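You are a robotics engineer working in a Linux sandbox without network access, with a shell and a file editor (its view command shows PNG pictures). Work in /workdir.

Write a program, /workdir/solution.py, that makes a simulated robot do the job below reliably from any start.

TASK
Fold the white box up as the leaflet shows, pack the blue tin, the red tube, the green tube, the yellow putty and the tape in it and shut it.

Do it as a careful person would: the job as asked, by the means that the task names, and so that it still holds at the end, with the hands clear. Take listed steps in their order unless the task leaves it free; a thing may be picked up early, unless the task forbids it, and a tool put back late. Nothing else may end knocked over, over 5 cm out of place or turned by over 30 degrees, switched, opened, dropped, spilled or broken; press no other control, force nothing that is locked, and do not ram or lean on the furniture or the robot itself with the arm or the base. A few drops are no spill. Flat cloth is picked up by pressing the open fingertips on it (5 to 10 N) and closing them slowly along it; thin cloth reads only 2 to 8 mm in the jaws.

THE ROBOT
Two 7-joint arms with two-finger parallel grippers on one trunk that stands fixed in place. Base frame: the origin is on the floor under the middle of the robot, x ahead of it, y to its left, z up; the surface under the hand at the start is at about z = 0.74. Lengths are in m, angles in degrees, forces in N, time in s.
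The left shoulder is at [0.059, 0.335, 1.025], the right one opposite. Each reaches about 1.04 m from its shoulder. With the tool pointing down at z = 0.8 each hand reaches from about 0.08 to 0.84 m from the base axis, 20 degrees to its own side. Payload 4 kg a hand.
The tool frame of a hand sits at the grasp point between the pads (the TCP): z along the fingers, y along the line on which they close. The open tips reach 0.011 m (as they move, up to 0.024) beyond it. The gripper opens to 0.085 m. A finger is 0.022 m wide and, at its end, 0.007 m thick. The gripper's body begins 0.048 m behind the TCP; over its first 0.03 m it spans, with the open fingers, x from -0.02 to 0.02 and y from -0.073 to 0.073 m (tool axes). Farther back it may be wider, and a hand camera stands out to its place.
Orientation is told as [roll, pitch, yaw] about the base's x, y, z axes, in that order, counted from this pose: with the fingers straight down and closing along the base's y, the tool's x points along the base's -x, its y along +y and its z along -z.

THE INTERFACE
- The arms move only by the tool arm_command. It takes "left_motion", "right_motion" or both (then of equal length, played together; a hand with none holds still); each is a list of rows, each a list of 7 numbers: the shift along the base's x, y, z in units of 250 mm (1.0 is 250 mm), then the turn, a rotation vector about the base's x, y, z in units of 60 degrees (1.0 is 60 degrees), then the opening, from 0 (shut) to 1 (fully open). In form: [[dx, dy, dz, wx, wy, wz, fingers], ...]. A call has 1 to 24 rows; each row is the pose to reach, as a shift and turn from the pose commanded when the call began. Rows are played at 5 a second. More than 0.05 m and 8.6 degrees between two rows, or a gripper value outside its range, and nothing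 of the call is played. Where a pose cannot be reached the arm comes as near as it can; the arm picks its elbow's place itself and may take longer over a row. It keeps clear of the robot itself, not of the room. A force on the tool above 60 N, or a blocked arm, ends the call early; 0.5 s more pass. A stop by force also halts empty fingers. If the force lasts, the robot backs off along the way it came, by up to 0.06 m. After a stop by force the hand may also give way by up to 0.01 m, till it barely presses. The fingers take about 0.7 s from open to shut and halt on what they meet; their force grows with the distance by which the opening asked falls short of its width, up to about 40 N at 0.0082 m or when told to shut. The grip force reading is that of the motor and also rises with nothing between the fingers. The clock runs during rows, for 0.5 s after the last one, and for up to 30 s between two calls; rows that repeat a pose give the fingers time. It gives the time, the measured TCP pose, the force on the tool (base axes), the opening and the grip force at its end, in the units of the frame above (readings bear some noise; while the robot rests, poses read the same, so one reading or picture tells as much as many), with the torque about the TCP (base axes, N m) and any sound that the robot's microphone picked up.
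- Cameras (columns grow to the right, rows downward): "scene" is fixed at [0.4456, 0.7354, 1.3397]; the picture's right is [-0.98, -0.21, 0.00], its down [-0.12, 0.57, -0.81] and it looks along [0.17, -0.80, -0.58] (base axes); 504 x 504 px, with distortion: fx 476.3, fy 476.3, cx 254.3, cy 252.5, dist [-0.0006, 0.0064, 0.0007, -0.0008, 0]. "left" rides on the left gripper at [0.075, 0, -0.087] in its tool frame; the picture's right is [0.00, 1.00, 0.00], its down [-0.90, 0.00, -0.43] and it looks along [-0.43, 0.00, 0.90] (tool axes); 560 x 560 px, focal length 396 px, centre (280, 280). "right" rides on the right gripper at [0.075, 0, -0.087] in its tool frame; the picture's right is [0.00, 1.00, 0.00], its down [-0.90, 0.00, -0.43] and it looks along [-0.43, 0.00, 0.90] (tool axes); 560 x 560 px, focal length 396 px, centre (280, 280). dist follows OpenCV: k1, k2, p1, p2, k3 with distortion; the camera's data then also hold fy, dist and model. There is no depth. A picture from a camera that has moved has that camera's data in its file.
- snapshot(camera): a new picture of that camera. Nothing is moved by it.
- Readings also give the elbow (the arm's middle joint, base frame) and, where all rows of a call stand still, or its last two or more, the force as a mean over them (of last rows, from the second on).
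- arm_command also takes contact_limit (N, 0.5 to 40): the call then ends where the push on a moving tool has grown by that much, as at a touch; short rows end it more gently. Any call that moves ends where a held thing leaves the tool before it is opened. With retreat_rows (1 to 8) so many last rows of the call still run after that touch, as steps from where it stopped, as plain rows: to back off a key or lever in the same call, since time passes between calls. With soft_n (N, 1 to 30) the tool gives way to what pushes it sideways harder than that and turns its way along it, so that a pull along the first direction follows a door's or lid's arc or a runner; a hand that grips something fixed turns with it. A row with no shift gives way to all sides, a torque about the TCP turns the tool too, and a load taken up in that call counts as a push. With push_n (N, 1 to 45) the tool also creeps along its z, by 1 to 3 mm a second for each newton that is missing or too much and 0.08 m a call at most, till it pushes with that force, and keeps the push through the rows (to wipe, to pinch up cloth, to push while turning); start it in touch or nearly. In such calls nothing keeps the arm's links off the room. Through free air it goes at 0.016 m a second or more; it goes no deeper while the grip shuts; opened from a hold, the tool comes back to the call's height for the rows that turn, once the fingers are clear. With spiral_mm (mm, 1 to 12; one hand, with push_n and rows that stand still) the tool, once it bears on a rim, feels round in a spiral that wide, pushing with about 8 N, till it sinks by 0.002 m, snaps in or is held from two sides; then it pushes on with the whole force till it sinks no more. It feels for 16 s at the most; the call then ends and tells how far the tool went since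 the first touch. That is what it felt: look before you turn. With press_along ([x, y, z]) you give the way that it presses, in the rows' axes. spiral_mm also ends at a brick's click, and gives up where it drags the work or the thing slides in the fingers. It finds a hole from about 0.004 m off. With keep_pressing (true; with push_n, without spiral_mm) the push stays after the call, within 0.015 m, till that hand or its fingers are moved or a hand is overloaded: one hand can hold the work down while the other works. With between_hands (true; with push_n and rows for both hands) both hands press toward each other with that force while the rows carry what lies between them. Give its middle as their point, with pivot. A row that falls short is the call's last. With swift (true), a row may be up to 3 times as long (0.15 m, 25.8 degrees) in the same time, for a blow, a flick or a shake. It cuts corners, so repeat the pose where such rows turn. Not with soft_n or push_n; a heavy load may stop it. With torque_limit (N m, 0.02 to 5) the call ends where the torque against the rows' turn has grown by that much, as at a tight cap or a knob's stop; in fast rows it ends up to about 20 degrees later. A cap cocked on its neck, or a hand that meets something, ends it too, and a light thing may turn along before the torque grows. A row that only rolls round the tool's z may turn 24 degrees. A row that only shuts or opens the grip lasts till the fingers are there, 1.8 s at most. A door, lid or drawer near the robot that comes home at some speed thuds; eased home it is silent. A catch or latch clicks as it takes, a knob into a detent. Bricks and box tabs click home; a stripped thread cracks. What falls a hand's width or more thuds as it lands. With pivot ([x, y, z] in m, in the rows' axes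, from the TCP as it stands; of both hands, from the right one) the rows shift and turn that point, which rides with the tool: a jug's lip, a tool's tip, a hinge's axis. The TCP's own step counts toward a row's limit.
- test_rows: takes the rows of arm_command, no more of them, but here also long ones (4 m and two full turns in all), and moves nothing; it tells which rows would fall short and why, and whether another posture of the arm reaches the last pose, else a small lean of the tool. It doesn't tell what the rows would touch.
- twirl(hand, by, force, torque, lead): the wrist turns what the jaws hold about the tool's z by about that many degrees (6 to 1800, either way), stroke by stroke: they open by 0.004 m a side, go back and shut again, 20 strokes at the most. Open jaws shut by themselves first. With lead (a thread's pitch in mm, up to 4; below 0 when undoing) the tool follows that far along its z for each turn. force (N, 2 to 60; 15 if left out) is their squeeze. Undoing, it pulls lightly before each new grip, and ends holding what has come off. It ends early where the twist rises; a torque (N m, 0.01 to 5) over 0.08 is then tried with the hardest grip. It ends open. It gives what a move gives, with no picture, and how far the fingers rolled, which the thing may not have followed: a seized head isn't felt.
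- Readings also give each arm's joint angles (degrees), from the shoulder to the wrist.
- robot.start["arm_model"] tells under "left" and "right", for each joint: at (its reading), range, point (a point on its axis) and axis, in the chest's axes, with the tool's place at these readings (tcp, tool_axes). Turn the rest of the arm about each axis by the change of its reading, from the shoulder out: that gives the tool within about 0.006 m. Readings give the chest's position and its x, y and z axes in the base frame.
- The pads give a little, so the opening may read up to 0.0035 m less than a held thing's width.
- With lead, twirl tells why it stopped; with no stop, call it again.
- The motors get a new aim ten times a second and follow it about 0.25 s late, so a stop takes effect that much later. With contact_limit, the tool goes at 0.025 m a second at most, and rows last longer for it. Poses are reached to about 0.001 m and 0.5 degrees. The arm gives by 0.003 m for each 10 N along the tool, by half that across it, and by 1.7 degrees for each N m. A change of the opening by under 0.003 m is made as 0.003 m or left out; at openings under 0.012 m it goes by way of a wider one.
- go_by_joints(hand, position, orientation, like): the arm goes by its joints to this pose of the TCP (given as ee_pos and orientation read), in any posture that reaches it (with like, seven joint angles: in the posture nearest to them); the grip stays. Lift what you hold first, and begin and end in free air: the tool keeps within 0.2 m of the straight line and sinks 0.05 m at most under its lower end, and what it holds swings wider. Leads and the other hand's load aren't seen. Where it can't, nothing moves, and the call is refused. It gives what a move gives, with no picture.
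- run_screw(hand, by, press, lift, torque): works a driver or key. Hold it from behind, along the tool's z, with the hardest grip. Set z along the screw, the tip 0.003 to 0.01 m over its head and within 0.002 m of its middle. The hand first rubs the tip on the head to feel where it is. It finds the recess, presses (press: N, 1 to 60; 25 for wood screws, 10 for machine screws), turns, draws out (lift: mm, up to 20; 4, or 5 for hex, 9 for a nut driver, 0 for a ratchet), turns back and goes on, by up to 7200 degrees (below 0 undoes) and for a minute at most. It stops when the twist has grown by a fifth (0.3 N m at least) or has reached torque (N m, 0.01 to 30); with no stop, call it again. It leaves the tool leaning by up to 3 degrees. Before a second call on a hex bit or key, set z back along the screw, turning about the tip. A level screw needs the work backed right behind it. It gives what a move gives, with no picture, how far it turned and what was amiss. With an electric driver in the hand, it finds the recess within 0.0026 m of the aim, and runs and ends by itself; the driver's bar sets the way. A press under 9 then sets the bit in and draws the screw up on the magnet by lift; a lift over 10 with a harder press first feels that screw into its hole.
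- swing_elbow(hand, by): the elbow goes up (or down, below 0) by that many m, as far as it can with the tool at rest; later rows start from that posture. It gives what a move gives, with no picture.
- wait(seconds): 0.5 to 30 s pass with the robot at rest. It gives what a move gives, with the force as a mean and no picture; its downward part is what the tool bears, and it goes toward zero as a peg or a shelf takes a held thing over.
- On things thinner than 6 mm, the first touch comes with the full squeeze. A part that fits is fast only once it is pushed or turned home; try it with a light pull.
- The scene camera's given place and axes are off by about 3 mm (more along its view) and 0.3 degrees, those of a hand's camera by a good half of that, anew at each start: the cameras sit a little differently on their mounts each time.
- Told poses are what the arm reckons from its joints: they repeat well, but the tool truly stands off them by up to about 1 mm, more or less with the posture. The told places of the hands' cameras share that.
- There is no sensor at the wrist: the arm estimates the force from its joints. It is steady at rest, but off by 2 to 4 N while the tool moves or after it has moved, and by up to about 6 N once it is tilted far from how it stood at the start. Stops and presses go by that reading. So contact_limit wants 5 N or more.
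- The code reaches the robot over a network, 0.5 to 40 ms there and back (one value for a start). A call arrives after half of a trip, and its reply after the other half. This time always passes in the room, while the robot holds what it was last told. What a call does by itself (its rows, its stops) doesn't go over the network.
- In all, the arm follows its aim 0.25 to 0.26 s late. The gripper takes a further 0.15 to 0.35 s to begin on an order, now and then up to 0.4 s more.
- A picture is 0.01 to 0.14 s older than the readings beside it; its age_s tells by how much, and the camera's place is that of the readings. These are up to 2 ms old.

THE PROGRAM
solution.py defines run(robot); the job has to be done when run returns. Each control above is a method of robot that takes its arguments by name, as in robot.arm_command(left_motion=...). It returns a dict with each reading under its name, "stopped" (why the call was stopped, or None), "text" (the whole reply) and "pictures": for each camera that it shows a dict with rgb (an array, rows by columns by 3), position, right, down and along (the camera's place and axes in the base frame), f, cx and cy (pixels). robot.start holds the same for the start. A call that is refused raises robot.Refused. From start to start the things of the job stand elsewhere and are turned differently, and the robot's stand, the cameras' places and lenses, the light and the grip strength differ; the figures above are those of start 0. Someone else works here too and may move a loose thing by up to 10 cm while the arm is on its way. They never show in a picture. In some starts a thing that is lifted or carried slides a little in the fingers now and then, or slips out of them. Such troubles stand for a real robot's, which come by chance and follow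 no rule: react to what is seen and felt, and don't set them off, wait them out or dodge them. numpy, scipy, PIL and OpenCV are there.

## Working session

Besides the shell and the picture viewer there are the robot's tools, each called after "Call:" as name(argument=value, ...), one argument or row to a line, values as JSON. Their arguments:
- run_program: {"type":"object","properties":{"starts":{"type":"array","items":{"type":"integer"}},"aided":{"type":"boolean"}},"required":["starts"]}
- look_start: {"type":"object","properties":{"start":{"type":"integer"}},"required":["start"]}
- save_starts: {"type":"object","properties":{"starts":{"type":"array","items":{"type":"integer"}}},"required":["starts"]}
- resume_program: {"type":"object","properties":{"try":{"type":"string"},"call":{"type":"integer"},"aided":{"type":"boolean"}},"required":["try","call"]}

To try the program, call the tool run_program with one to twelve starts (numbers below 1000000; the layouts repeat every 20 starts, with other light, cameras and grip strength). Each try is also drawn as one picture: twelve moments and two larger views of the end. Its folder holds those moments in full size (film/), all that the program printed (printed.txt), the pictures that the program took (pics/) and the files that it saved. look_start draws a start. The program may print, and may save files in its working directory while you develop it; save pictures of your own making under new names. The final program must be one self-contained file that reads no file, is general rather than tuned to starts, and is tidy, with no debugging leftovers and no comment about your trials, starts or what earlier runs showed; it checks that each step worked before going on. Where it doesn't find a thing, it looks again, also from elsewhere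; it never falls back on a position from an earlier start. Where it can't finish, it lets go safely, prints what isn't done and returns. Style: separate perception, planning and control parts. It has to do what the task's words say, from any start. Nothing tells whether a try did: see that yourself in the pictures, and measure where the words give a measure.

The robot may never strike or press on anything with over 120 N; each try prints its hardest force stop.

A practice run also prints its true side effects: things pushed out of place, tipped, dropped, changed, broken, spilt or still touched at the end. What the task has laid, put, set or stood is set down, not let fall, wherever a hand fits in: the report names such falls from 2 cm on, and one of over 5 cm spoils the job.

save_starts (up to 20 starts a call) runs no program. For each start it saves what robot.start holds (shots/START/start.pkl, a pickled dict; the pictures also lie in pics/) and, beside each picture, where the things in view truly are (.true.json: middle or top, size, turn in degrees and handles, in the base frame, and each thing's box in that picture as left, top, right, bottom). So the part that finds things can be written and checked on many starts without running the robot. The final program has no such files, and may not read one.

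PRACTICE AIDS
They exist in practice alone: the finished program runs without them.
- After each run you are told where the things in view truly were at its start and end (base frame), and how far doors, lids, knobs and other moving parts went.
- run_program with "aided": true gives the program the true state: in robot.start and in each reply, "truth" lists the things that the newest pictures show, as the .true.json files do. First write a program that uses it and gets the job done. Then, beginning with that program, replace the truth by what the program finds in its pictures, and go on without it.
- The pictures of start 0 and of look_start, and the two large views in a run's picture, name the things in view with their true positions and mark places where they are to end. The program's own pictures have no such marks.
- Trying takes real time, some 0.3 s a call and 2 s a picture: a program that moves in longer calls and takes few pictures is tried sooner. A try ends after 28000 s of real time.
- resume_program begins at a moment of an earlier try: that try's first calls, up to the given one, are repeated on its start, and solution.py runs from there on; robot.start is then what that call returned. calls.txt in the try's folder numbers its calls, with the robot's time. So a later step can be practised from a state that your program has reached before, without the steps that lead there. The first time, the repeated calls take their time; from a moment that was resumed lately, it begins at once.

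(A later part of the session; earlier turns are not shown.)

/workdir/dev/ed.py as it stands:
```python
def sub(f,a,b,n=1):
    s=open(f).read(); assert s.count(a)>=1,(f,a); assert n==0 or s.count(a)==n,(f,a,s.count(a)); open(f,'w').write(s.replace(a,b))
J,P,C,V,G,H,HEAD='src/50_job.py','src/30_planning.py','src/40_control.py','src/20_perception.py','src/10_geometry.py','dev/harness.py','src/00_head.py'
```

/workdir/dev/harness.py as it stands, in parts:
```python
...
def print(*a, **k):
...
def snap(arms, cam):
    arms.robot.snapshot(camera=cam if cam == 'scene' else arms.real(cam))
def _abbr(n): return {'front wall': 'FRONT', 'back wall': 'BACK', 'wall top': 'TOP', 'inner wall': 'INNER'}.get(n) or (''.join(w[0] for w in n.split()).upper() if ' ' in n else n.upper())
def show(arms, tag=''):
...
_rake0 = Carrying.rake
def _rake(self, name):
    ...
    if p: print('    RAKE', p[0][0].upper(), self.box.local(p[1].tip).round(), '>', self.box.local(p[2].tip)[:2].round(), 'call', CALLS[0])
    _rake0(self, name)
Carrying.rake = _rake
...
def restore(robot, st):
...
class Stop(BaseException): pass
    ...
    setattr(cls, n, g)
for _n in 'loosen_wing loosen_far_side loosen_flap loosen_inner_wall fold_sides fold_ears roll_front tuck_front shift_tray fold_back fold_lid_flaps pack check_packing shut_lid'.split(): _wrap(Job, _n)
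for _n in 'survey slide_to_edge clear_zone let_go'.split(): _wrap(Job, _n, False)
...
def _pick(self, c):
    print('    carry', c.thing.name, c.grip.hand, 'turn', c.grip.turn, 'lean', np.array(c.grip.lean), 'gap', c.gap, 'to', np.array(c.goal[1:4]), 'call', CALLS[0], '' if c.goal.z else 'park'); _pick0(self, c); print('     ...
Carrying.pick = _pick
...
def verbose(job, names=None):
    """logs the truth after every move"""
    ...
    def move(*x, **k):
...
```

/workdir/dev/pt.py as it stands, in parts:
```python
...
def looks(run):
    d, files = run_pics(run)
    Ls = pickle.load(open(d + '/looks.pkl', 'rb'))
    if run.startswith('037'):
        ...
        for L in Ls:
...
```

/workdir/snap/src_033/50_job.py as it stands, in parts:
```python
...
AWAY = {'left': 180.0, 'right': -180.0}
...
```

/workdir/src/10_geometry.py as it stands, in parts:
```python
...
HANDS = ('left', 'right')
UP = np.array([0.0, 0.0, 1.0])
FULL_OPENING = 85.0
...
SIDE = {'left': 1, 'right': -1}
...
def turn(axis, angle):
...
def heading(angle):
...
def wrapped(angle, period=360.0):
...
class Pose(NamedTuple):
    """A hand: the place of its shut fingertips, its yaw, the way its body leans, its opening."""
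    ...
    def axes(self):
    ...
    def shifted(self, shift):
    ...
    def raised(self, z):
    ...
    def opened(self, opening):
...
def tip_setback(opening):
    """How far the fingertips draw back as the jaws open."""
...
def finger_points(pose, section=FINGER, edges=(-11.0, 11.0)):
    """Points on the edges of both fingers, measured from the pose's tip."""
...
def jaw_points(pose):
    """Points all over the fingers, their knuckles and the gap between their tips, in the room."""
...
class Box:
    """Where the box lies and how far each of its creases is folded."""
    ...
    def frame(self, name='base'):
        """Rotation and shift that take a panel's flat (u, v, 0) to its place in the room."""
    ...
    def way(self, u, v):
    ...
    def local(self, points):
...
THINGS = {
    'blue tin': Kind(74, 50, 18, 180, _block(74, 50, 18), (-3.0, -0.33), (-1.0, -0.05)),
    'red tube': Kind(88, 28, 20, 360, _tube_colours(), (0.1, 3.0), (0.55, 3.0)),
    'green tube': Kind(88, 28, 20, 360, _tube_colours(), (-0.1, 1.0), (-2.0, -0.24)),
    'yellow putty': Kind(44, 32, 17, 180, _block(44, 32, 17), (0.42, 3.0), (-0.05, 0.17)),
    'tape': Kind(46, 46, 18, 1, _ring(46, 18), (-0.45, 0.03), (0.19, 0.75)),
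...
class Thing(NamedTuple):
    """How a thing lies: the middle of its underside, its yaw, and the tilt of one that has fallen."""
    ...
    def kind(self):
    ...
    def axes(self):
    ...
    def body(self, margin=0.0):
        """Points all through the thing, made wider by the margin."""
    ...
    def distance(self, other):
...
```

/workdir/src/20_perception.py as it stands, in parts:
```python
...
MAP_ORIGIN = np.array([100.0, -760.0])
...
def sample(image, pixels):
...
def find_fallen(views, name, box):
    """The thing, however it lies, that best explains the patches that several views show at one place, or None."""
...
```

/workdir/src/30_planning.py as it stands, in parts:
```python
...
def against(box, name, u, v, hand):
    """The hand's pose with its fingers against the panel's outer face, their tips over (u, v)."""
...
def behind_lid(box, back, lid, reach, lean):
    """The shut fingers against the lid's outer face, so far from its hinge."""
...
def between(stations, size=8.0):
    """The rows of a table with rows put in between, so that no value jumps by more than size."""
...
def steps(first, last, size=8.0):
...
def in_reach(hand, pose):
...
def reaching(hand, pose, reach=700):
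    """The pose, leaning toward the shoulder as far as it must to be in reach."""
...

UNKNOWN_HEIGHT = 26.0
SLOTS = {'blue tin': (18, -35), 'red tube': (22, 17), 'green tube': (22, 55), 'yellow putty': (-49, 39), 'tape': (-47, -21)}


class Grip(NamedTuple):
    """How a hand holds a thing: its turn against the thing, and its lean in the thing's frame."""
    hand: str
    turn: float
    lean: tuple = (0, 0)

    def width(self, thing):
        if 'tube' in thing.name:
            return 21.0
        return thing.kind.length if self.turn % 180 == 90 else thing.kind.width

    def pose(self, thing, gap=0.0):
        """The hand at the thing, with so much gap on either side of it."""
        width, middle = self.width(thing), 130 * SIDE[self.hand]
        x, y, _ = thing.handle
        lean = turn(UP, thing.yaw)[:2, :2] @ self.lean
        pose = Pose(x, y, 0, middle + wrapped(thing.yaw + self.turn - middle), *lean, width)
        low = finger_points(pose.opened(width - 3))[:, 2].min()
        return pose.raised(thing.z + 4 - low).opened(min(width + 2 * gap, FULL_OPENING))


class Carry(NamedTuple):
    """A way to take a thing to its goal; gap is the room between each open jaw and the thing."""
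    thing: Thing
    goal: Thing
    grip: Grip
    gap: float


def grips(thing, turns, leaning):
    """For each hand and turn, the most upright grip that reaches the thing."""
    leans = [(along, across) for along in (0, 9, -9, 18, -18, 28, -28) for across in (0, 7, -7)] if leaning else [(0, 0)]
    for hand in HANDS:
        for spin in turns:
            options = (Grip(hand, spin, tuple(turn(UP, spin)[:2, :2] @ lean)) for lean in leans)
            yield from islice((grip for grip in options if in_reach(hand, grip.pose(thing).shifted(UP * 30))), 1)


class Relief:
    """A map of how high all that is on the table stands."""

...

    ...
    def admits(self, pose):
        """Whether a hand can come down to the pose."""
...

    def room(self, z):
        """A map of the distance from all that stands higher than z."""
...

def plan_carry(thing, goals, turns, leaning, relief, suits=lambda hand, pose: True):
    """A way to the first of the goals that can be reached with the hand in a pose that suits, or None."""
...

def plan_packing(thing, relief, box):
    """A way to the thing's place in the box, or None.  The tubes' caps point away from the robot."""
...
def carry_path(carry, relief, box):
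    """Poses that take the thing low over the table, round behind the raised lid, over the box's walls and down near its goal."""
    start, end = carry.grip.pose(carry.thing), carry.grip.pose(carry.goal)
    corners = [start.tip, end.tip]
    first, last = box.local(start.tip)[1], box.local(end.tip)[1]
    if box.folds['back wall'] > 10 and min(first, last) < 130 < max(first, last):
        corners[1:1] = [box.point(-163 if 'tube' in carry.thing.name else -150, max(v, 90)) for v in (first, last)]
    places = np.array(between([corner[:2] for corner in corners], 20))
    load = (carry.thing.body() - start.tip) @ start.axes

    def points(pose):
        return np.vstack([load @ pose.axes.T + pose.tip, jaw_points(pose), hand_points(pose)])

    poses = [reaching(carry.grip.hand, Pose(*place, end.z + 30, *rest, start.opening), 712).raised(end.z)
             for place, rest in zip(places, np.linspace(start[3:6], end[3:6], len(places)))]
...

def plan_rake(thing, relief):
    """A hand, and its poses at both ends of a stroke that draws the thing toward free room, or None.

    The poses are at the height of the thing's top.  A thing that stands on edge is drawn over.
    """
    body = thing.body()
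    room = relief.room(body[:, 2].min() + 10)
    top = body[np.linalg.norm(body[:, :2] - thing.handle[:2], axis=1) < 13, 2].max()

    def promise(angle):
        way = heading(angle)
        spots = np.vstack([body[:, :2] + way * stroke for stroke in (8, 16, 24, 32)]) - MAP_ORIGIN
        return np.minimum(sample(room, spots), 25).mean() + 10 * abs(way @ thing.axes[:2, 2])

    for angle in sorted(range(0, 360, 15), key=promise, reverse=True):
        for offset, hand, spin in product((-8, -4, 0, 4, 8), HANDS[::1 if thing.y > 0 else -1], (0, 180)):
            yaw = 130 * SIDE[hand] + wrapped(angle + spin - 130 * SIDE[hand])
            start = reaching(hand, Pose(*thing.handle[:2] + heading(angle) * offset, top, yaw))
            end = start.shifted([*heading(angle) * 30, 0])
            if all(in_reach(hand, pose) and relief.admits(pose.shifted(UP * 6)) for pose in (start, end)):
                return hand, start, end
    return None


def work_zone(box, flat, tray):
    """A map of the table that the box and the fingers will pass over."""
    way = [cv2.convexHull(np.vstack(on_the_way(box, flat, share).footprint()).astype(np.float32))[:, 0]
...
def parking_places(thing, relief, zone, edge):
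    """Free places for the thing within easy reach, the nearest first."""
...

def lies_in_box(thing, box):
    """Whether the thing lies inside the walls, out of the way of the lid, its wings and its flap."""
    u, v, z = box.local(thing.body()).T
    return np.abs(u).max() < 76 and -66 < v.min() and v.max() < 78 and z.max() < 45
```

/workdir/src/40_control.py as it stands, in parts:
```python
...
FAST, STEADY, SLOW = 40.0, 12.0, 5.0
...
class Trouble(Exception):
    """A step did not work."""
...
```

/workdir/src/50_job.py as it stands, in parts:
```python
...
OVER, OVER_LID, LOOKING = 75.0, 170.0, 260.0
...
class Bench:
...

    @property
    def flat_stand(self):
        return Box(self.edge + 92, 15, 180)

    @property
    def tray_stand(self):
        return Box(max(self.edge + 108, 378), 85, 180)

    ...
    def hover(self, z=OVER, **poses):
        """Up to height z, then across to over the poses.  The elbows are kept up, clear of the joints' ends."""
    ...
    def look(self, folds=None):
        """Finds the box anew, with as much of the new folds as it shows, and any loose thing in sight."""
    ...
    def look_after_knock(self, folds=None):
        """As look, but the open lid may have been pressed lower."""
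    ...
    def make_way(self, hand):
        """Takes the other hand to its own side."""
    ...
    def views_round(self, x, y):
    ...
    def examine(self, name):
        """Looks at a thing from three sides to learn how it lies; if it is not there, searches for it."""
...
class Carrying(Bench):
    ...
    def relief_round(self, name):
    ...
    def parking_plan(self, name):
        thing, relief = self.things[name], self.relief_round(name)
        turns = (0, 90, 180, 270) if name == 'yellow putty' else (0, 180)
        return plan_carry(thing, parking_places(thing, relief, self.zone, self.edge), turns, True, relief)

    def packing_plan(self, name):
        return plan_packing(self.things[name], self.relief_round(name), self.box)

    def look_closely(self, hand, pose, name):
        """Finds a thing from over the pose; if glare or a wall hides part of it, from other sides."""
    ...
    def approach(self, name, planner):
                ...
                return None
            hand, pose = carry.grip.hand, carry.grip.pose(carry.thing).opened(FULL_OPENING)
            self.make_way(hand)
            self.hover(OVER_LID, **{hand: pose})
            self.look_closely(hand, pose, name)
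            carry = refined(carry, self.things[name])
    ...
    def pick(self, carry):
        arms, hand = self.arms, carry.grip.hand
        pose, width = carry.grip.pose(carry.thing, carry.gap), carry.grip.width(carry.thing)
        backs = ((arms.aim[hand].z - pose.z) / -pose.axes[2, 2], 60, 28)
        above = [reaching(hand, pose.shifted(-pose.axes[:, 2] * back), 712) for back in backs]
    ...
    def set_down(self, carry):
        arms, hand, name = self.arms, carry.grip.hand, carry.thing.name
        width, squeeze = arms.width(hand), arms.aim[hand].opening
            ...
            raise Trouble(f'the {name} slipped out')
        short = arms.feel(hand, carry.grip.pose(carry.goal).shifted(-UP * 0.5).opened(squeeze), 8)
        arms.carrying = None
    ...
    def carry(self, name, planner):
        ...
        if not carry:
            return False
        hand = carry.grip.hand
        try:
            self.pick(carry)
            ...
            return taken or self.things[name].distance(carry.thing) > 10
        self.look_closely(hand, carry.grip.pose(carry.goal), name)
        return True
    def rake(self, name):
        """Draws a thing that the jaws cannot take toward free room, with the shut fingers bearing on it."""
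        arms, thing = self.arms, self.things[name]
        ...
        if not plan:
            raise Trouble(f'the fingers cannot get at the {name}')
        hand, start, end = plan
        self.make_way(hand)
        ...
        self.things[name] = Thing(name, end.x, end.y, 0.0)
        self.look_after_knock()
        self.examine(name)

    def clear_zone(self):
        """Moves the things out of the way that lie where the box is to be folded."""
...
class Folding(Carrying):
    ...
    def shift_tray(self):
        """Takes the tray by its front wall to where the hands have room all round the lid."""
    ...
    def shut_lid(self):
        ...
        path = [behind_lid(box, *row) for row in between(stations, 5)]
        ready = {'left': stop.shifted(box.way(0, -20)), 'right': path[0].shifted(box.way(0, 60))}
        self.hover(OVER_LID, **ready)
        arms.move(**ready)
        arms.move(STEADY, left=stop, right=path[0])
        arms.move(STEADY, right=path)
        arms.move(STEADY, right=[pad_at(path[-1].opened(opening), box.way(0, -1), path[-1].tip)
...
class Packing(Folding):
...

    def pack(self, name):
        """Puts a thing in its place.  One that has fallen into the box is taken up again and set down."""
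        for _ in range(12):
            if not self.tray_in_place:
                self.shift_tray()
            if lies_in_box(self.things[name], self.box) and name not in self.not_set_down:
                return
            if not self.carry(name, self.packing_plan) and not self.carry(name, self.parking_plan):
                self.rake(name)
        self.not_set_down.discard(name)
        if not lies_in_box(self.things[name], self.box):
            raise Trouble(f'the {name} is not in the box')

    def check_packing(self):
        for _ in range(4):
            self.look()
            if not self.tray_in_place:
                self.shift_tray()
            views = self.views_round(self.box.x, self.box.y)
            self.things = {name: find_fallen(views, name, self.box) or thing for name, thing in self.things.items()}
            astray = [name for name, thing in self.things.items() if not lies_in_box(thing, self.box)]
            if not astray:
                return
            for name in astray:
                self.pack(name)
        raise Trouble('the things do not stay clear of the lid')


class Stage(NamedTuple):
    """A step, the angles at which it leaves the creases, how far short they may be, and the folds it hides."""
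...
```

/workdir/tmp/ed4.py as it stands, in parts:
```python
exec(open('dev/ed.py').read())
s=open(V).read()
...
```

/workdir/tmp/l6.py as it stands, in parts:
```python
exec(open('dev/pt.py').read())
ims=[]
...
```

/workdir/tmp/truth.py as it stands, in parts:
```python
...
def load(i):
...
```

```bash
cd /workdir && python3 - <<'EOF'
exec(open('dev/pt.py').read())
for run in sorted(glob.glob('runs/062*'))+sorted(glob.glob('runs/061*')):
    Ls=pickle.load(open(run+'/looks.pkl','rb'))
    R=[L for L in Ls if L['kind']=='round' and L['step']=='check_packing']
    if not R: continue
    L=R[-1]; B=[M for M in Ls[:[id(x) for x in Ls].index(id(L))] if M['kind']=='box'][-1]; b=Box(*B['true']); out=[]
    for n in THINGS:
        t=L['truth'][n]; c=np.array(t['centre'])*L['flip']*1000; th=Thing(n,c[0],c[1],t['yaw']*L['flip'][1]); p=b.local(th.body())
        out.append('%s u[%.0f %.0f] v[%.0f %.0f] z%.0f'%(n[0],p[:,0].min(),p[:,0].max(),p[:,1].min(),p[:,1].max(),c[2]-740))
    print(run[5:],' | '.join(out),'TOP %.0f'%b.folds['wall top'],'lid',round(Ls[-1]['true'][3]['lid'],1))
EOF
grep -A8 "== shut_lid" runs/062_start170/log.txt runs/062_start179/log.txt | cut -c1-220
```

```text
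062_start165 b u[-20 54] v[-64 -13] z11 | r u[-24 65] v[3 31] z10 | g u[-55 34] v[35 67] z10 | y u[-69 -23] v[20 54] z19 | t u[-71 -25] v[-45 1] z11 TOP 87 lid 92.1
062_start167 b u[-20 55] v[-63 -13] z11 | r u[-23 65] v[3 31] z10 | g u[-24 64] v[40 68] z10 | y u[-72 -28] v[22 54] z11 | t u[-57 -11] v[-46 -0] z22 TOP 83 lid 35.5
062_start170 b u[-22 55] v[-68 -14] z11 | r u[-17 73] v[-18 18] z10 | g u[-23 67] v[1 44] z11 | y u[-76 -32] v[21 53] z11 | t u[-73 -27] v[-46 -0] z11 TOP 87 lid 88.2
062_start172 b u[-20 55] v[-62 -11] z11 | r u[-24 64] v[2 30] z10 | g u[-25 63] v[41 69] z10 | y u[-72 -27] v[22 55] z11 | t u[-73 -27] v[-44 2] z11 TOP 85 lid 91.6
062_start173 b u[-21 55] v[-65 -13] z11 | r u[-26 63] v[2 30] z10 | g u[-62 26] v[52 80] z10 | y u[-75 -30] v[19 53] z11 | t u[-72 -26] v[-45 1] z11 TOP 82 lid -1.2
062_start178 b u[-20 54] v[-63 -12] z11 | r u[-22 67] v[3 31] z10 | g u[-25 63] v[41 69] z10 | y u[-73 -29] v[23 55] z11 | t u[-72 -27] v[-43 3] z11 TOP 86 lid 27.8
062_start179 b u[-22 55] v[-67 -11] z11 | r u[-26 63] v[-0 32] z10 | g u[-23 66] v[40 68] z10 | y u[-78 -33] v[23 56] z11 | t u[-72 -26] v[-45 1] z11 TOP 90 lid 88.2
061_start140 b u[-21 54] v[-63 -12] z11 | r u[-23 65] v[2 30] z10 | g u[-22 66] v[41 69] z10 | y u[-71 -26] v[21 54] z11 | t u[-69 -23] v[-46 0] z11 TOP 83 lid 92.7
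runs/062_start170/log.txt:== shut_lid call 1252
runs/062_start170/log.txt-   !! stopped in row 1 (right hand): the held thing left the tool; the commanded pose is now the measured one
runs/062_start170/log.txt-  look true 128 85 178.9/0 err [-1.  -0.1 -0.2] BACK=87 LID=88 FLAP=90 t=2236
runs/062_start170/log.txt-The box is folded, packed and shut.
runs/062_start170/log.txt-== end call 1281 real 1189 cpu 113
--
runs/062_start179/log.txt:== shut_lid call 1081
runs/062_start179/log.txt-  look true 108 83 180.8/0 err [-0.7 -0.3  0. ] BACK=87 LID=88 FLAP=90 t=1952
runs/062_start179/log.txt-The box is folded, packed and shut.
runs/062_start179/log.txt-== end call 1109 real 1033 cpu 92
```

```bash
cd /workdir && cp -r src snap/src_062 && cat > tmp/ed1.py <<'EOF'
exec(open('dev/ed.py').read())
s=open(P).read()
a=s.index("UNKNOWN_HEIGHT = 26.0"); b=s.index("class Relief:")
s=s[:a]+'''UNKNOWN_HEIGHT = 26.0
GAPS = (12, 8, 5, 3)
SLOTS = {'blue tin': (18, -33.5), 'red tube': (22, 18.5), 'green tube': (22, 56.5), 'yellow putty': (-49, 40), 'tape': (-47, -20)}


def wrist_yaw(hand, yaw):
    """The yaw, less the whole turns that the wrist cannot make."""
    return 130 * SIDE[hand] + wrapped(yaw - 130 * SIDE[hand])


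def widened(pose, gap):
    return pose.opened(min(pose.opening + 2 * gap, FULL_OPENING))


class Grip(NamedTuple):
    """How a hand holds a thing that lies flat: its turn against the thing, and its lean in the thing's frame."""
    hand: str
    turn: float
    lean: tuple = (0, 0)

    def pose(self, thing):
        width = thing.spans[self.turn % 180 == 0]
        lean = turn(UP, thing.yaw)[:2, :2] @ self.lean
        pose = Pose(*thing.handle[:2], 0, wrist_yaw(self.hand, thing.yaw + self.turn), *lean, width)
        return pose.raised(thing.z + 4 - finger_points(pose.opened(width - 3))[:, 2].min())


class Carry(NamedTuple):
    """A way to take a thing to its goal: the hand's poses at both, and the room between each open jaw and the thing."""
    thing: Thing
    goal: Thing
    hand: str
    start: Pose
    end: Pose
    gap: float

    def load(self, pose):
        """The thing's points while the hand is at the pose."""
        return (self.thing.body() - self.start.tip) @ self.start.axes @ pose.axes.T + pose.tip


'''+s[b:]
a=s.index("def plan_carry("); b=s.index("def plan_packing(")
s=s[:a]+'''def grips(thing, turns, leaning, relief):
    """For each hand and turn, the most upright grip that reaches the thing, if the jaws have room, and their gap."""
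    leans = list(product((0, 9, -9, 18, -18, 28, -28), (0, 7, -7))) if leaning else [(0, 0)]
    ways_round = [thing._replace(yaw=yaw) for yaw in (0, 30, -30, 60, -60, 90)] if thing.name == 'tape' else [thing]
    for start, hand, spin in product(ways_round, HANDS, turns):
        options = (Grip(hand, spin, tuple(turn(UP, spin)[:2, :2] @ lean)) for lean in leans)
        grip = next((grip for grip in options if in_reach(hand, grip.pose(start).shifted(UP * 30))), None)
        gap = grip and relief.gap(grip.pose(start))
        if gap:
            yield start, grip, gap


def plan_carry(thing, goals, turns, leaning, relief, suits=lambda hand, pose: True):
    """A way to the first of the goals that can be reached with the hand in a pose that suits, or None."""
    def effort(option):
        start, grip, gap = option
        side = SIDE[grip.hand]
        return np.hypot(*grip.lean) // 4, gap < 8, -side * thing.y, abs(grip.pose(start).yaw - 160 * side)

    for (start, grip, gap), goal in product(sorted(grips(thing, turns, leaning, relief), key=effort), goals):
        end = grip.pose(goal)
        if in_reach(grip.hand, end.shifted(UP * 60)) and suits(grip.hand, end):
            return Carry(start, goal, grip.hand, grip.pose(start), end, gap)
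    return None


def plan_righting(thing, goals, relief):
    """A way to take a tilted thing by its level axis, and to set it down so leaning that it tips flat, or None."""
    normal = thing.axes[:, 2]
    index = np.argmin(np.abs(thing.axes[2, :2]))
    level = np.cross(UP, normal) if thing.name == 'tape' else thing.axes[:, index]
    yaw, width = np.degrees(np.arctan2(level[0], -level[1])), thing.spans[index]
    depths = (7, 3) if thing.name == 'tape' or 'tube' in thing.name else (7, 3, -4)
    options = []
    for offset, depth, hand, spin in product((0, 4, -4, 8, -8), depths, nearer_first(thing), (0, 180)):
        z = max(thing.handle[2] - depth, 5) - tip_setback(width)
        start = Pose(*thing.handle[:2] + heading(yaw) * offset, z, wrist_yaw(hand, yaw + spin), opening=width)
        if in_reach(hand, start.shifted(UP * 30)) and relief.gap(start):
            options.append((hand, start, relief.gap(start)))
    for (hand, start, gap), lean, goal in product(sorted(options, key=lambda option: option[2] < 5), (0, 21, 42), goals):
        end = Pose(goal.x, goal.y, 0, AWAY[hand], -lean, 0, width)
        if abs(normal @ start.axes @ end.axes[2]) > 0.6 and in_reach(hand, end.shifted(UP * 60)):
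            carry = Carry(thing, goal, hand, start, end, gap)
            end = end.raised(-np.vstack([carry.load(end), jaw_points(end)])[:, 2].min())
            if relief.admits(end.shifted(UP * 2)):
                return carry._replace(end=end)
    return None


def nearer_first(thing):
    return HANDS if thing.y > 0 else HANDS[::-1]


def refined(carry, thing):
    """The plan fitted to where the thing is seen now, or None if that is elsewhere."""
    spin = wrapped(thing.yaw - carry.thing.yaw, thing.kind.period)
    if thing.distance(carry.thing) > 4 or abs(spin) > 6 or abs(thing.z - carry.thing.z) > 4 or not thing.flat:
        return None
    thing = thing._replace(yaw=carry.thing.yaw + spin)
    start = carry.start.shifted(thing.handle - carry.thing.handle)._replace(yaw=carry.start.yaw + spin)
    return carry._replace(thing=thing, start=start)


'''+s[b:]
a=s.index("def plan_rake("); b=s.index("def work_zone(")
s=s[:a]+'''def plan_rake(thing, relief):
    """A hand, and its poses at both ends of a stroke that draws the thing to where the jaws have room, or None.

    The poses are at the height of the thing's top.
    """
    body = thing.body(-3)
    room = relief.room(body[:, 2].min() + 10)
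    top = body[np.linalg.norm(body[:, :2] - thing.handle[:2], axis=1) < 13, 2].max()

    def promise(stroke):
        x, y = heading(stroke[0]) * stroke[1]
        spaces = sample(room, np.vstack([body[:, :2] + np.multiply([x, y], share) for share in (0.5, 1)]) - MAP_ORIGIN)
        moved = Thing(thing.name, thing.x + x, thing.y + y, thing.yaw, body[:, 2].min())
        gaps = [gap for *_, gap in grips(moved, (0, 180), False, relief)] if spaces.min() > 3 else []
        return 5 * min(max(gaps, default=0), 8) + np.minimum(spaces, 25).mean() - stroke[1] / 10

    for angle, length in sorted(product(range(0, 360, 15), (20, 35, 50)), key=promise, reverse=True):
        for offset, hand, spin in product((0, 4, -4, 8), nearer_first(thing), (0, 180)):
            start = reaching(hand, Pose(*thing.handle[:2] + heading(angle) * offset, top, wrist_yaw(hand, angle + spin)))
            path = [start.shifted([*heading(angle) * way, 0]) for way in steps(0, length, 10)]
            if all(in_reach(hand, pose) and relief.admits(pose.shifted(UP * 6)) for pose in path):
                return hand, start, path[-1]
    return None


'''+s[b:]
a=s.index("def lies_in_box(")
s=s[:a]+'''def lies_in_box(thing, box):
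    u, v, z = box.local(thing.body(-8)).T
    return np.abs(u).max() < 81 and np.abs(v).max() < 76 and z.max() < 52


def clear_of_lid(thing, box):
    """Whether the thing lies in the box, out of the way of the lid, its wings and its flap."""
    u, v, z = box.local(thing.body()).T
    return np.abs(u).max() < 76 and -63.5 < v.min() and v.max() < 78 and z.max() < 45
'''
open(P,'w').write(s)
sub(P, '''    def room(self, z):''', '''    def gap(self, pose):
        """The widest gap on either side of a thing with which the jaws can come down round it, or 0."""
        return next((gap for gap in GAPS if self.admits(widened(pose, gap))), 0)

    def room(self, z):''')
sub(P, '''    start, end = carry.grip.pose(carry.thing), carry.grip.pose(carry.goal)
''', '''    start, end = carry.start, carry.end
''')
sub(P, '''    load = (carry.thing.body() - start.tip) @ start.axes
''', '')
sub(P, "np.vstack([load @ pose.axes.T + pose.tip, jaw_points", "np.vstack([carry.load(pose), jaw_points")
sub(P, "reaching(carry.grip.hand, Pose(*place", "reaching(carry.hand, Pose(*place")
sub(P, "max(v, 90)) for v in (first, last)]", "max(v, 60)) for v in (first, last)]")
sub(G, '''    @property
    def handle(self):''', '''    @property
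    def spans(self):
        """What the jaws span along the thing and across it."""
        return self.kind.length, 21.0 if 'tube' in self.name else self.kind.width

    @property
    def handle(self):''')

sub(J, '''        turns = (0, 90, 180, 270) if name == 'yellow putty' else (0, 180)
        return plan_carry(thing, parking_places(thing, relief, self.zone, self.edge), turns, True, relief)
''', '''        places = parking_places(thing, relief, self.zone, self.edge)
        turns = (0, 90, 180, 270) if name == 'yellow putty' else (0, 180)
        return plan_carry(thing, places, turns, True, relief) if thing.flat else plan_righting(thing, places, relief)
''')
sub(J, '''        return plan_packing(self.things[name], self.relief_round(name), self.box)''',
 '''        return plan_packing(self.things[name], self.relief_round(name), self.box) if self.things[name].flat else None''')
sub(J, '''            hand, pose = carry.grip.hand, carry.grip.pose(carry.thing).opened(FULL_OPENING)
            self.make_way(hand)
            self.hover(OVER_LID, **{hand: pose})
''', '''            hand, pose = carry.hand, carry.start.opened(FULL_OPENING)
            self.make_way(hand)
            self.hover(OVER_LID, **{hand: pose})
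            if not carry.thing.flat:
                return carry
''')
sub(J, '''        arms, hand = self.arms, carry.grip.hand
        pose, width = carry.grip.pose(carry.thing, carry.gap), carry.grip.width(carry.thing)
''', '''        arms, hand = self.arms, carry.hand
        pose, width = widened(carry.start, carry.gap), carry.start.opening
''')
sub(J, "self.arms, carry.grip.hand, carry.thing.name", "self.arms, carry.hand, carry.thing.name")
sub(J, "carry.grip.pose(carry.goal).shifted(-UP * 0.5)", "carry.end.shifted(-UP * 0.5)")
sub(J, "        hand = carry.grip.hand\n", "        hand = carry.hand\n")
sub(J, "self.look_closely(hand, carry.grip.pose(carry.goal), name)", "self.look_closely(hand, Pose(*carry.end[:4]), name)")
sub(J, '''        """Draws a thing that the jaws cannot take toward free room, with the shut fingers bearing on it."""''',
 '''        """Draws a thing that the jaws cannot take into the open, with the shut fingers bearing on it.  False if it cannot."""''')
sub(J, '''            raise Trouble(f'the fingers cannot get at the {name}')
''', '''            return False
''')
sub(J, '''        self.look_after_knock()
        self.examine(name)
''', '''        self.look_after_knock()
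        self.examine(name)
        return True
''')
s=open(J).read()
a=s.index("    def pack(self, name):"); b=s.index("class Stage(")
s=s[:a]+'''    def pack(self, name):
        """Puts a thing in its place.  One that has fallen into the box is taken up again and set down, if it can be."""
        for _ in range(10):
            if not self.tray_in_place:
                self.shift_tray()
            if clear_of_lid(self.things[name], self.box) and name not in self.not_set_down:
                return
            if not (self.carry(name, self.packing_plan) or self.carry(name, self.parking_plan) or self.rake(name)):
                break
        self.not_set_down.discard(name)
        if not lies_in_box(self.things[name], self.box):
            raise Trouble(f'the {name} is not in the box')

    def check_packing(self):
        for fits in (clear_of_lid, clear_of_lid, lies_in_box, lies_in_box):
            self.look()
            if not self.tray_in_place:
                self.shift_tray()
            views = self.views_round(self.box.x, self.box.y)
            self.things = {name: find_fallen(views, name, self.box) or thing for name, thing in self.things.items()}
            astray = [name for name, thing in self.things.items() if not fits(thing, self.box)]
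            if not astray:
                return
            for name in astray:
                self.pack(name)
        raise Trouble('the things do not stay in the box')


'''+s[b:]
open(J,'w').write(s)
sub(J, '''        ready = {'left': stop.shifted(box.way(0, -20)), 'right': path[0].shifted(box.way(0, 60))}
        self.hover(OVER_LID, **ready)
        arms.move(**ready)
        arms.move(STEADY, left=stop, right=path[0])
''', '''        low = path[0].raised(2.5 - finger_points(path[0])[:, 2].min())
        ready = {'left': stop.shifted(box.way(0, -20)), 'right': low.shifted(box.way(0, 60))}
        self.hover(OVER_LID, **ready)
        arms.move(left=ready['left'], right=ready['right'].raised(25))
        arms.move(STEADY, left=stop, right=[ready['right'], low, path[0]])
''')
sub(H, "c.thing.name, c.grip.hand, 'turn', c.grip.turn, 'lean', np.array(c.grip.lean), 'gap'", "c.thing.name, c.hand, 'turn', round(c.start.yaw - c.thing.yaw) % 360, 'lean', np.array(c.start[4:6]) if c.thing.flat else np.array([99, -c.end.lean_x]), 'gap'")
sub(H, "self.arms.width(c.grip.hand)", "self.arms.width(c.hand)")
sub(H, "    _rake0(self, name)", "    return _rake0(self, name)")
sub('dev/drop.py', "carry.grip.hand", "carry.hand")
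EOF
python3 tmp/ed1.py; grep -n "grip\.\|lies_in_box" src/50_job.py dev/harness.py; cat dev/mk.py dev/e1.py | tail -32; python3 - <<'EOF'
exec(open('dev/pt.py').read())
box=Box(500,85,180); p=behind_lid(box,12,0,122,38); print(box.local(p.tip), finger_points(p)[:,2].min())
EOF
```

```text
src/50_job.py:462:        arms.move(STEADY, left=[grip] + [grip.opened(0)] * 3)
src/50_job.py:541:        if not lies_in_box(self.things[name], self.box):
src/50_job.py:545:        for fits in (clear_of_lid, clear_of_lid, lies_in_box, lies_in_box):
import sys, glob, pickle, zlib, base64
run = glob.glob('/workdir/runs/%s*' % sys.argv[1])[0]
st = pickle.load(open(glob.glob(run + '/**/states.pkl', recursive=True)[0], 'rb'))[int(sys.argv[2])]
src = ''.join(open(f).read() for f in sorted(glob.glob('/workdir/src/[0-5]*.py'))) + open('/workdir/dev/harness.py').read()
src += '\nimport zlib, base64\nSTATE = _pickle.loads(zlib.decompress(base64.b64decode(%r)))\n' % base64.b64encode(zlib.compress(pickle.dumps(st)))
open('/workdir/solution.py', 'w').write(src + open(sys.argv[3]).read())
print(run.split('/')[-1])

import random as _random
DROPPED = set(); _set0 = Carrying.set_down
def _set_down(self, carry):
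    name = carry.thing.name
    if STEP[0] != 'pack' or name in DROPPED or carry.goal.z == 0: return _set0(self, carry)
    DROPPED.add(name); arms, hand = self.arms, carry.grip.hand; width = arms.width(hand)
    path = [pose.opened(arms.aim[hand].opening) for pose in carry_path(carry, self.relief_round(name), self.box)][:-1]
    path = [Pose(*p) for p in between(path, 12)]
    near = [k for k, p in enumerate(path) if np.abs(self.box.local(p.tip)[:2]).max() < OPT.get('near', 112)]
    k = _random.choice(near); arms.move(STEADY, **{hand: path[0]}); arms.carrying = None
    arms.move(25.0, **{hand: path[:k + 1]})
    arms.move(12.0, **{hand: [p.opened(width + 10) for p in [path[k]] + path[k:k + 3]]}); arms.wait(1); snap(arms, 'scene')
    print('  DROP', self.box.local(path[k].tip).round(), '->', where(self, name), 'call', CALLS[0]); raise Trouble('drop')
Carrying.set_down = _set_down
_attempt0 = Job.attempt
def _attempt(self, stage):
    try: _attempt0(self, stage)
    except Trouble as e:
        if not stage.title.startswith('pack'): raise
        print('  GAVE UP', where(self, stage.title[9:]), 'call', CALLS[0])
Job.attempt = _attempt
def run(robot):
    OPT['cap'] = 700
    job = restore(robot, STATE); rest_of(job, 'pack the blue')
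[  0.  249.4   4.2] -2.742925883136654
```

```bash
cd /workdir && ls runs/062_start178/pics | grep scene | tr '\n' ' '; cat dev/m2.py; grep -A3 "== shut_lid" runs/062_start178/log.txt | cut -c1-420 | head -4
```

```text
000_scene.json 000_scene.png 715_scene.json 715_scene.png 793_scene.json 793_scene.png 894_scene.json 894_scene.png 959_scene.json 959_scene.png 979_scene.json 979_scene.png 999_scene.json 999_scene.png """python3 dev/m2.py RUN size n1 n2 ... : montage of pictures by number"""
import sys, glob
from PIL import Image, ImageDraw
run=glob.glob('/workdir/runs/'+sys.argv[1]+'*')[0]; S=int(sys.argv[2])
fs=[glob.glob(run+'/pics/%s_*.png'%n)[0] for n in sys.argv[3:]]
n=len(fs); c=min(n,3 if n<=6 else 4)
W=Image.new('RGB',(c*S,((n+c-1)//c)*S))
for i,f in enumerate(fs):
    im=Image.open(f).resize((S,S),Image.LANCZOS).point(lambda v:int(255*(v/255)**0.75)); ImageDraw.Draw(im).text((3,3),f.split('/')[-1],fill=(255,255,0)); W.paste(im,((i%c)*S,(i//c)*S))
W.save('/workdir/tmp/m.png')
== shut_lid call 892
   !! stopped in row 23 (right hand): the force on the tool passed its limit at 62 N (the readings are from after the stop); the commanded pose is now the measured one
  TROUBLE in shut_lid : stopped in row 23 (right hand): the force on the tool passed its limit at 62 N (the readings are from after the stop); the commanded pose is now the measured one call 900 {'left': array([512.5, 184.5,  29.1, 272.1,  -1.4,  34. ,   0. ]), 'right': array([ 525.5,   36.8,  112.2, -179.2,   -0.5,  -27. ,    0. ])}
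  SHORT {'BACK': 8, 'LID': 34, 'FLAP': 54}
```

```bash
cd /workdir && python3 dev/m2.py 062_start178 640 894 959
```

```text
(no output)
```

View /workdir/tmp/m.png

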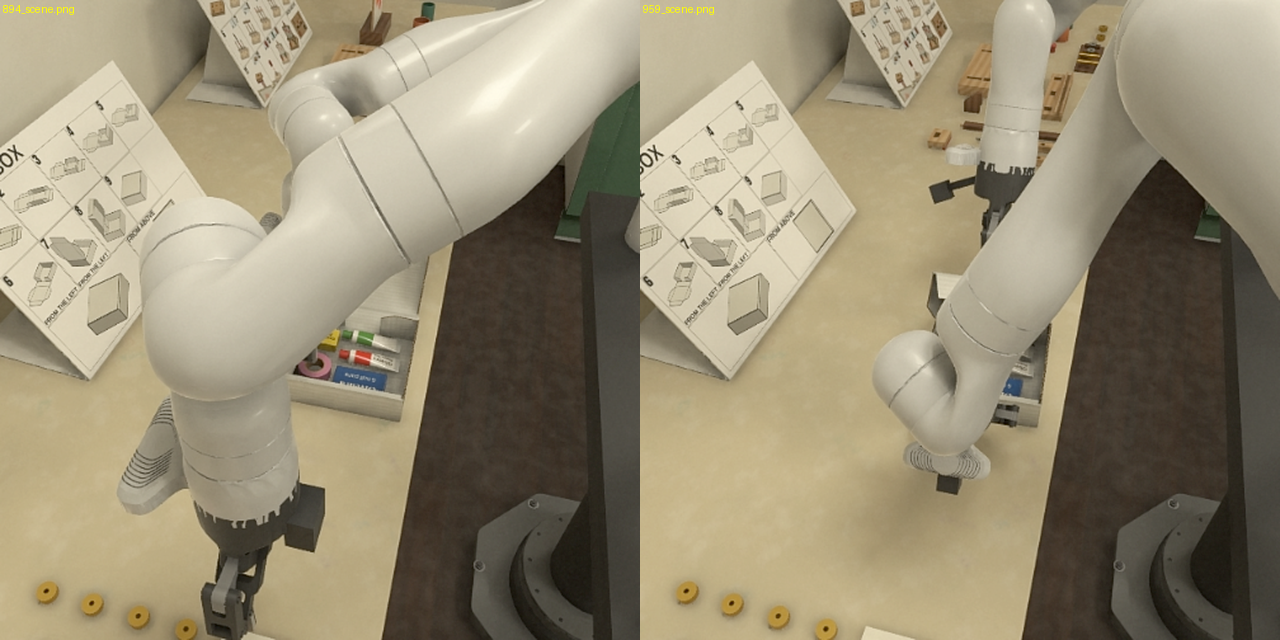

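```bash
cd /workdir && cat > dev/e3.py <<'EOF'
def run(robot):
    job = restore(robot, STATE); box, arms = job.box, job.arms
    stop = against(box, 'front wall', 0, -105, box.pose(0, 0, 0, 270, (0, -35)))
    stations = [(12, 0, 122, 38), (50, 0, 120, 35), (90, 0, 105, 32), (90, 15, 90, 30), (90, 32, 70, 28), (90, 45, 58, 28), (90, 60, 55, 26)]
    path = [behind_lid(box, *row) for row in between(stations, 5)]
    ready = {'left': stop.shifted(box.way(0, -20)), 'right': path[0].shifted(box.way(0, 60))}
    job.hover(OVER_LID, **ready)
    verbose(job, ['back wall', 'lid', 'flap', 'near back ear', 'far back ear', 'near wing', 'far wing'])
    arms.move(**ready)
    arms.move(STEADY, left=stop, right=[path[0].shifted(box.way(0, 30))])
    arms.move(STEADY, left=stop, right=[path[0].shifted(box.way(0, 15))])
    arms.move(STEADY, left=stop, right=path[0])
    try:
        for k in range(1, 24, 2):
            arms.move(STEADY, right=path[k:k + 2])
            if k in (5, 13, 19): snap(arms, 'right'); snap(arms, 'left')
    except Trouble as e: print(e)
EOF
python3 dev/mk.py 062_start178 892 dev/e3.py
```

```text
062_start178
```

Call:
resume_program(
  try="062_start178",
  call=892,
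  aided=true,
)

```text
start 178: the program ran to its end; ended at 1594 s after 26 calls; force stops 0; side effects: kit box front is still touched; kit box lid is still touched; picture: runs/063_start178/film.png
truly, at the start (base frame, m): white box middle [0.58, 0.115, 0.741], turned 166.0 degrees; blue tin middle [0.678, 0.314, 0.749], turned 13.0 degrees; white box inside top [0.579, 0.113, 0.742], turned 166.0 degrees; red tube middle [0.561, 0.33, 0.748], turned -36.0 degrees; green tube middle [0.515, -0.257, 0.748], turned 25.0 degrees; yellow putty middle [0.643, -0.217, 0.748], turned -23.0 degrees; tape middle [0.742, -0.082, 0.749], turned -68.0 degrees; white box right front ear middle [0.502, 0.239, 0.741], turned to -0.0 degrees (shut 90.0, open 0.0); white box lid flap middle [0.511, -0.164, 0.741], turned to 0.0 degrees (shut 90.0, open 0.0); white box right lid wing middle [0.439, -0.055, 0.741], turned to 0.0 degrees (shut 90.0, open 0.0); white box lid middle [0.533, -0.075, 0.741], turned to 0.0 degrees (shut 90.0, open 0.0); white box right side middle [0.477, 0.14, 0.741], turned to -0.0 degrees (shut 90.0, open 0.0); white box wall top middle [0.61, 0.238, 0.741], turned to -0.0 degrees (shut 90.0, open 0.0); white box inner wall middle [0.616, 0.264, 0.741], turned to -0.0 degrees (shut 90.0, open 0.0); white box front wall middle [0.604, 0.212, 0.741], turned to -0.0 degrees (shut 90.0, open 0.0); white box right back ear middle [0.454, 0.043, 0.741], turned to 0.0 degrees (shut 90.0, open 0.0)
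truly, at the end (base frame, m): white box middle [0.512, 0.088, 0.741], turned -177.0 degrees; blue tin middle [0.493, 0.125, 0.751], turned 3.0 degrees; red tube middle [0.49, 0.072, 0.75], turned 5.0 degrees; green tube middle [0.497, 0.033, 0.75], turned 3.0 degrees; white box wall top middle [0.508, 0.16, 0.79], turned to 85.6 degrees (shut 90.0, open 0.0); white box front wall middle [0.508, 0.163, 0.766], turned to 90.5 degrees (shut 90.0, open 0.0); white box lid middle [0.516, 0.026, 0.844], turned to 61.5 degrees (shut 90.0, open 0.0); white box lid flap middle [0.512, 0.083, 0.902], turned to 65.5 degrees (shut 90.0, open 0.0); white box left lid wing middle [0.593, 0.048, 0.837], turned to 84.9 degrees (shut 90.0, open 0.0); white box back wall middle [0.517, 0.0, 0.762], turned to 60.1 degrees (shut 90.0, open 0.0); white box left back ear middle [0.572, 0.025, 0.766], turned to 104.7 degrees (shut 90.0, open 0.0); white box left side middle [0.594, 0.093, 0.766], turned to 89.1 degrees (shut 90.0, open 0.0); white box right side middle [0.431, 0.083, 0.766], turned to 89.1 degrees (shut 90.0, open 0.0); white box right back ear middle [0.461, 0.014, 0.766], turned to 93.0 degrees (shut 90.0, open 0.0); frame thumb nut middle [0.598, 0.48, 0.746], turned -90.0 degrees; frame thumb nut middle [0.652, 0.48, 0.746], turned -90.0 degrees
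truly, parts that move: white box right front ear turns from 90 (shut) to 0 (open) degrees: -0 at the start, -18.4 to 142.6 on the way, 90 at the end; white box lid flap turns from 90 (shut) to 0 (open) degrees: 0 at the start, 0 to 123.2 on the way, 65.5 at the end; white box right lid wing turns from 90 (shut) to 0 (open) degrees: 0 at the start, 0 to 147.3 on the way, 87.9 at the end; white box lid turns from 90 (shut) to 0 (open) degrees: 0 at the start, -1.7 to 70.4 on the way, 61.5 at the end; white box right side turns from 90 (shut) to 0 (open) degrees: -0 at the start, -0 to 143.8 on the way, 89.1 at the end; white box wall top turns from 90 (shut) to 0 (open) degrees: -0 at the start, -3.8 to 89.9 on the way, 85.6 at the end; white box inner wall turns from 90 (shut) to 0 (open) degrees: -0 at the start, -0 to 123.6 on the way, 93.5 at the end; white box front wall turns from 90 (shut) to 0 (open) degrees: -0 at the start, -2.3 to 90.8 on the way, 90.5 at the end
```

```bash
cd /workdir; cut -c1-200 runs/063*/log.txt; cat runs/063*/printed.txt; ls runs/063*/pics
```

```text
    L[ -2.7 -105.9 30.2] F[0 1 0] w0 R[ -0.1 309.4 3.8] F[0 1 4] w0 BACK=3 LID=-1 FLAP=52 NBE=89 NW=88 FBE=83 FW=86 box 509.1 84.7 181.7/0
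    L[ -2.2 -87.8 30.5] F[-0 -1 0] w0 R[ 0.4 277.7 3.8] F[2 2 2] w0 BACK=3 LID=-1 FLAP=54 NBE=89 NW=88 FBE=83 FW=86 box 509.2 83.1 181.7/0
    L[ -2.6 -87.4 29.7] F[-0 -5 1] w0 R[ -0.2 272.3 4.1] F[1 8 2] w0 BACK=3 LID=-2 FLAP=73 NBE=89 NW=88 FBE=83 FW=86 box 510.0 87.6 181.7/0
    L[ -2.4 -87.5 30.2] F[ 1 -12 2] w0 R[ -0.3 268.6 3.8] F[ 1 17 3] w0 BACK=3 LID=-2 FLAP=117 NBE=89 NW=88 FBE=83 FW=86 box 511.5 92.8 181.8/0
    L[ -2.5 -86.9 30.3] F[ 1 -13 3] w0 R[ -0.5 262.4 40.3] F[ 1 15 6] w0 BACK=3 LID=2 FLAP=123 NBE=89 NW=88 FBE=83 FW=86 box 511.4 93.7 181.7/0
    L[ -2.4 -87.9 30.7] F[ 0 -11 3] w0 R[ -0.3 244.4 72 ] F[-0 9 6] w0 BACK=3 LID=33 FLAP=104 NBE=89 NW=88 FBE=83 FW=86 box 511.6 92.0 181.5/0
    L[ -2.3 -88 30.3] F[-1 -7 1] w0 R[ 0.3 221.7 99.2] F[-0 7 5] w0 BACK=3 LID=47 FLAP=87 NBE=89 NW=88 FBE=83 FW=86 box 510.9 88.4 181.6/0
    L[ -2.5 -87.8 30 ] F[ 0 -3 0] w0 R[ 0.4 194.8 121.7] F[2 4 6] w0 BACK=3 LID=58 FLAP=73 NBE=89 NW=88 FBE=83 FW=86 box 509.6 84.9 181.8/0
    L[ -2.4 -86.8 30 ] F[ 0 -2 -0] w0 R[ 0.2 168.6 138.2] F[1 2 4] w0 BACK=3 LID=63 FLAP=68 NBE=89 NW=88 FBE=83 FW=86 box 509.4 85.3 181.9/0
    L[ -2.1 -85.7 29.9] F[ 0 -1 0] w0 R[ -0.3 140.8 148.7] F[0 1 4] w0 BACK=3 LID=68 FLAP=67 NBE=89 NW=88 FBE=83 FW=86 box 509.4 85.2 181.8/0
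    L[ -2.1 -85.8 29.8] F[ 0 -1 0] w0 R[ -0.6 112.2 154.2] F[0 2 4] w0 BACK=3 LID=70 FLAP=66 NBE=89 NW=88 FBE=83 FW=86 box 509.3 85.2 181.7/0
    L[ -2 -85.7 30 ] F[ 0 -0 -0] w0 R[ -1.1 83 154.1] F[0 2 2] w0 BACK=3 LID=60 FLAP=66 NBE=89 NW=88 FBE=83 FW=86 box 509.2 85.0 181.6/0
    L[ -2 -85.8 29.9] F[ 0 0 -0] w0 R[ -1.2 64.5 143.8] F[-0 3 2] w0 BACK=3 LID=60 FLAP=66 NBE=89 NW=88 FBE=83 FW=86 box 509.2 84.8 181.6/0
    L[ -2.3 -86.3 30 ] F[-1 -2 -0] w0 R[ -2.7 53.8 134.4] F[2 6 9] w0 BACK=3 LID=62 FLAP=66 NBE=89 NW=88 FBE=83 FW=86 box 509.7 85.5 181.8/0
    L[ -2 -86.2 30 ] F[-1 -4 0] w0 R[ -4.1 52.6 129.9] F[ 3 14 23] w0 BACK=3 LID=62 FLAP=66 NBE=89 NW=88 FBE=83 FW=85 box 510.9 87.6 182.2/0
    L[ -2.3 -86.3 30.3] F[-1 -6 -0] w0 R[ -5.8 52.7 123.7] F[ 5 21 34] w0 BACK=3 LID=62 FLAP=66 NBE=89 NW=88 FBE=83 FW=85 box 511.3 88.8 182.5/0
952_left.json
952_left.png
964_right.json
964_right.png
965_left.json
965_left.png
970_right.json
970_right.png
971_left.json
971_left.png
975_right.json
975_right.png
976_left.json
976_left.png
```

```bash
cd /workdir && ls runs/062_start178/pics | grep png | tail -14 | tr '\n' ' '; python3 - <<'EOF'
exec(open('dev/pt.py').read())
Ls=[L for L in looks('062_start178') if L['kind']=='round' and L['step']=='check_packing']
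fs=Ls[0]['files']; print(fs)
ims=[cv2.resize(cv2.imread(f+'.png'),(620,620)) for f in fs]
cv2.imwrite('tmp/m.png',(255*(np.hstack(ims)/255.)**0.7).astype(np.uint8))
for r in ('062_start178','062_start167','062_start179','062_start172','062_start161','062_start163'):
    print(r,[ '%s:%.0f/%.0f/%.0f'%(L['step'][:4],L['true'][3]['back wall'],L['true'][3]['far back ear'],L['true'][3]['near back ear']) for L in looks(r) if L['kind']=='box' and L['step'] in('fold_lid_flaps','pack','check_packing')][:12])
EOF
```

```text
921_left.png 931_left.png 937_left.png 938_right.png 943_left.png 946_left.png 950_left.png 959_scene.png 970_left.png 971_right.png 979_scene.png 990_left.png 991_right.png 999_scene.png ['/workdir/runs/062_start178/pics/943_left', '/workdir/runs/062_start178/pics/946_left', '/workdir/runs/062_start178/pics/950_left']
062_start178 ['fold:32/90/89', 'pack:32/90/89', 'pack:32/90/89', 'pack:28/91/89', 'pack:1/91/89', 'pack:1/91/89', 'pack:2/83/89', 'chec:3/83/89']
062_start167 ['fold:32/88/91', 'pack:32/88/91', 'pack:32/88/91', 'pack:28/88/91', 'pack:0/88/91', 'pack:0/88/91', 'pack:0/88/91', 'pack:0/88/91', 'pack:0/88/91', 'pack:0/88/91', 'pack:0/88/90', 'pack:0/88/90']
062_start179 ['fold:32/90/89', 'pack:32/90/89', 'pack:32/90/89', 'pack:32/90/89', 'pack:32/90/89', 'pack:32/90/89', 'pack:29/92/89', 'pack:6/91/89', 'pack:3/91/89', 'pack:6/84/89', 'pack:6/84/89', 'pack:6/84/89']
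062_start172 ['fold:32/90/90', 'pack:32/90/90', 'pack:32/90/90', 'pack:32/90/90', 'pack:32/90/90', 'pack:32/89/86', 'pack:18/88/85', 'pack:18/88/85', 'pack:18/88/85', 'pack:19/88/85', 'pack:19/88/85', 'pack:20/88/85']
062_start161 ['fold:32/89/90', 'pack:32/89/90', 'pack:32/89/90', 'pack:32/89/90', 'pack:32/89/90', 'pack:28/90/90', 'pack:2/90/90', 'pack:4/90/90', 'pack:4/90/90', 'pack:4/90/90', 'pack:4/90/90', 'pack:4/90/90']
062_start163 ['fold:32/90/89', 'pack:32/90/89', 'pack:32/90/89', 'pack:32/84/89', 'pack:32/84/89', 'pack:32/84/89', 'pack:32/84/89', 'pack:32/84/89', 'pack:32/84/89', 'pack:32/84/89', 'pack:32/84/89', 'pack:32/84/89']
```

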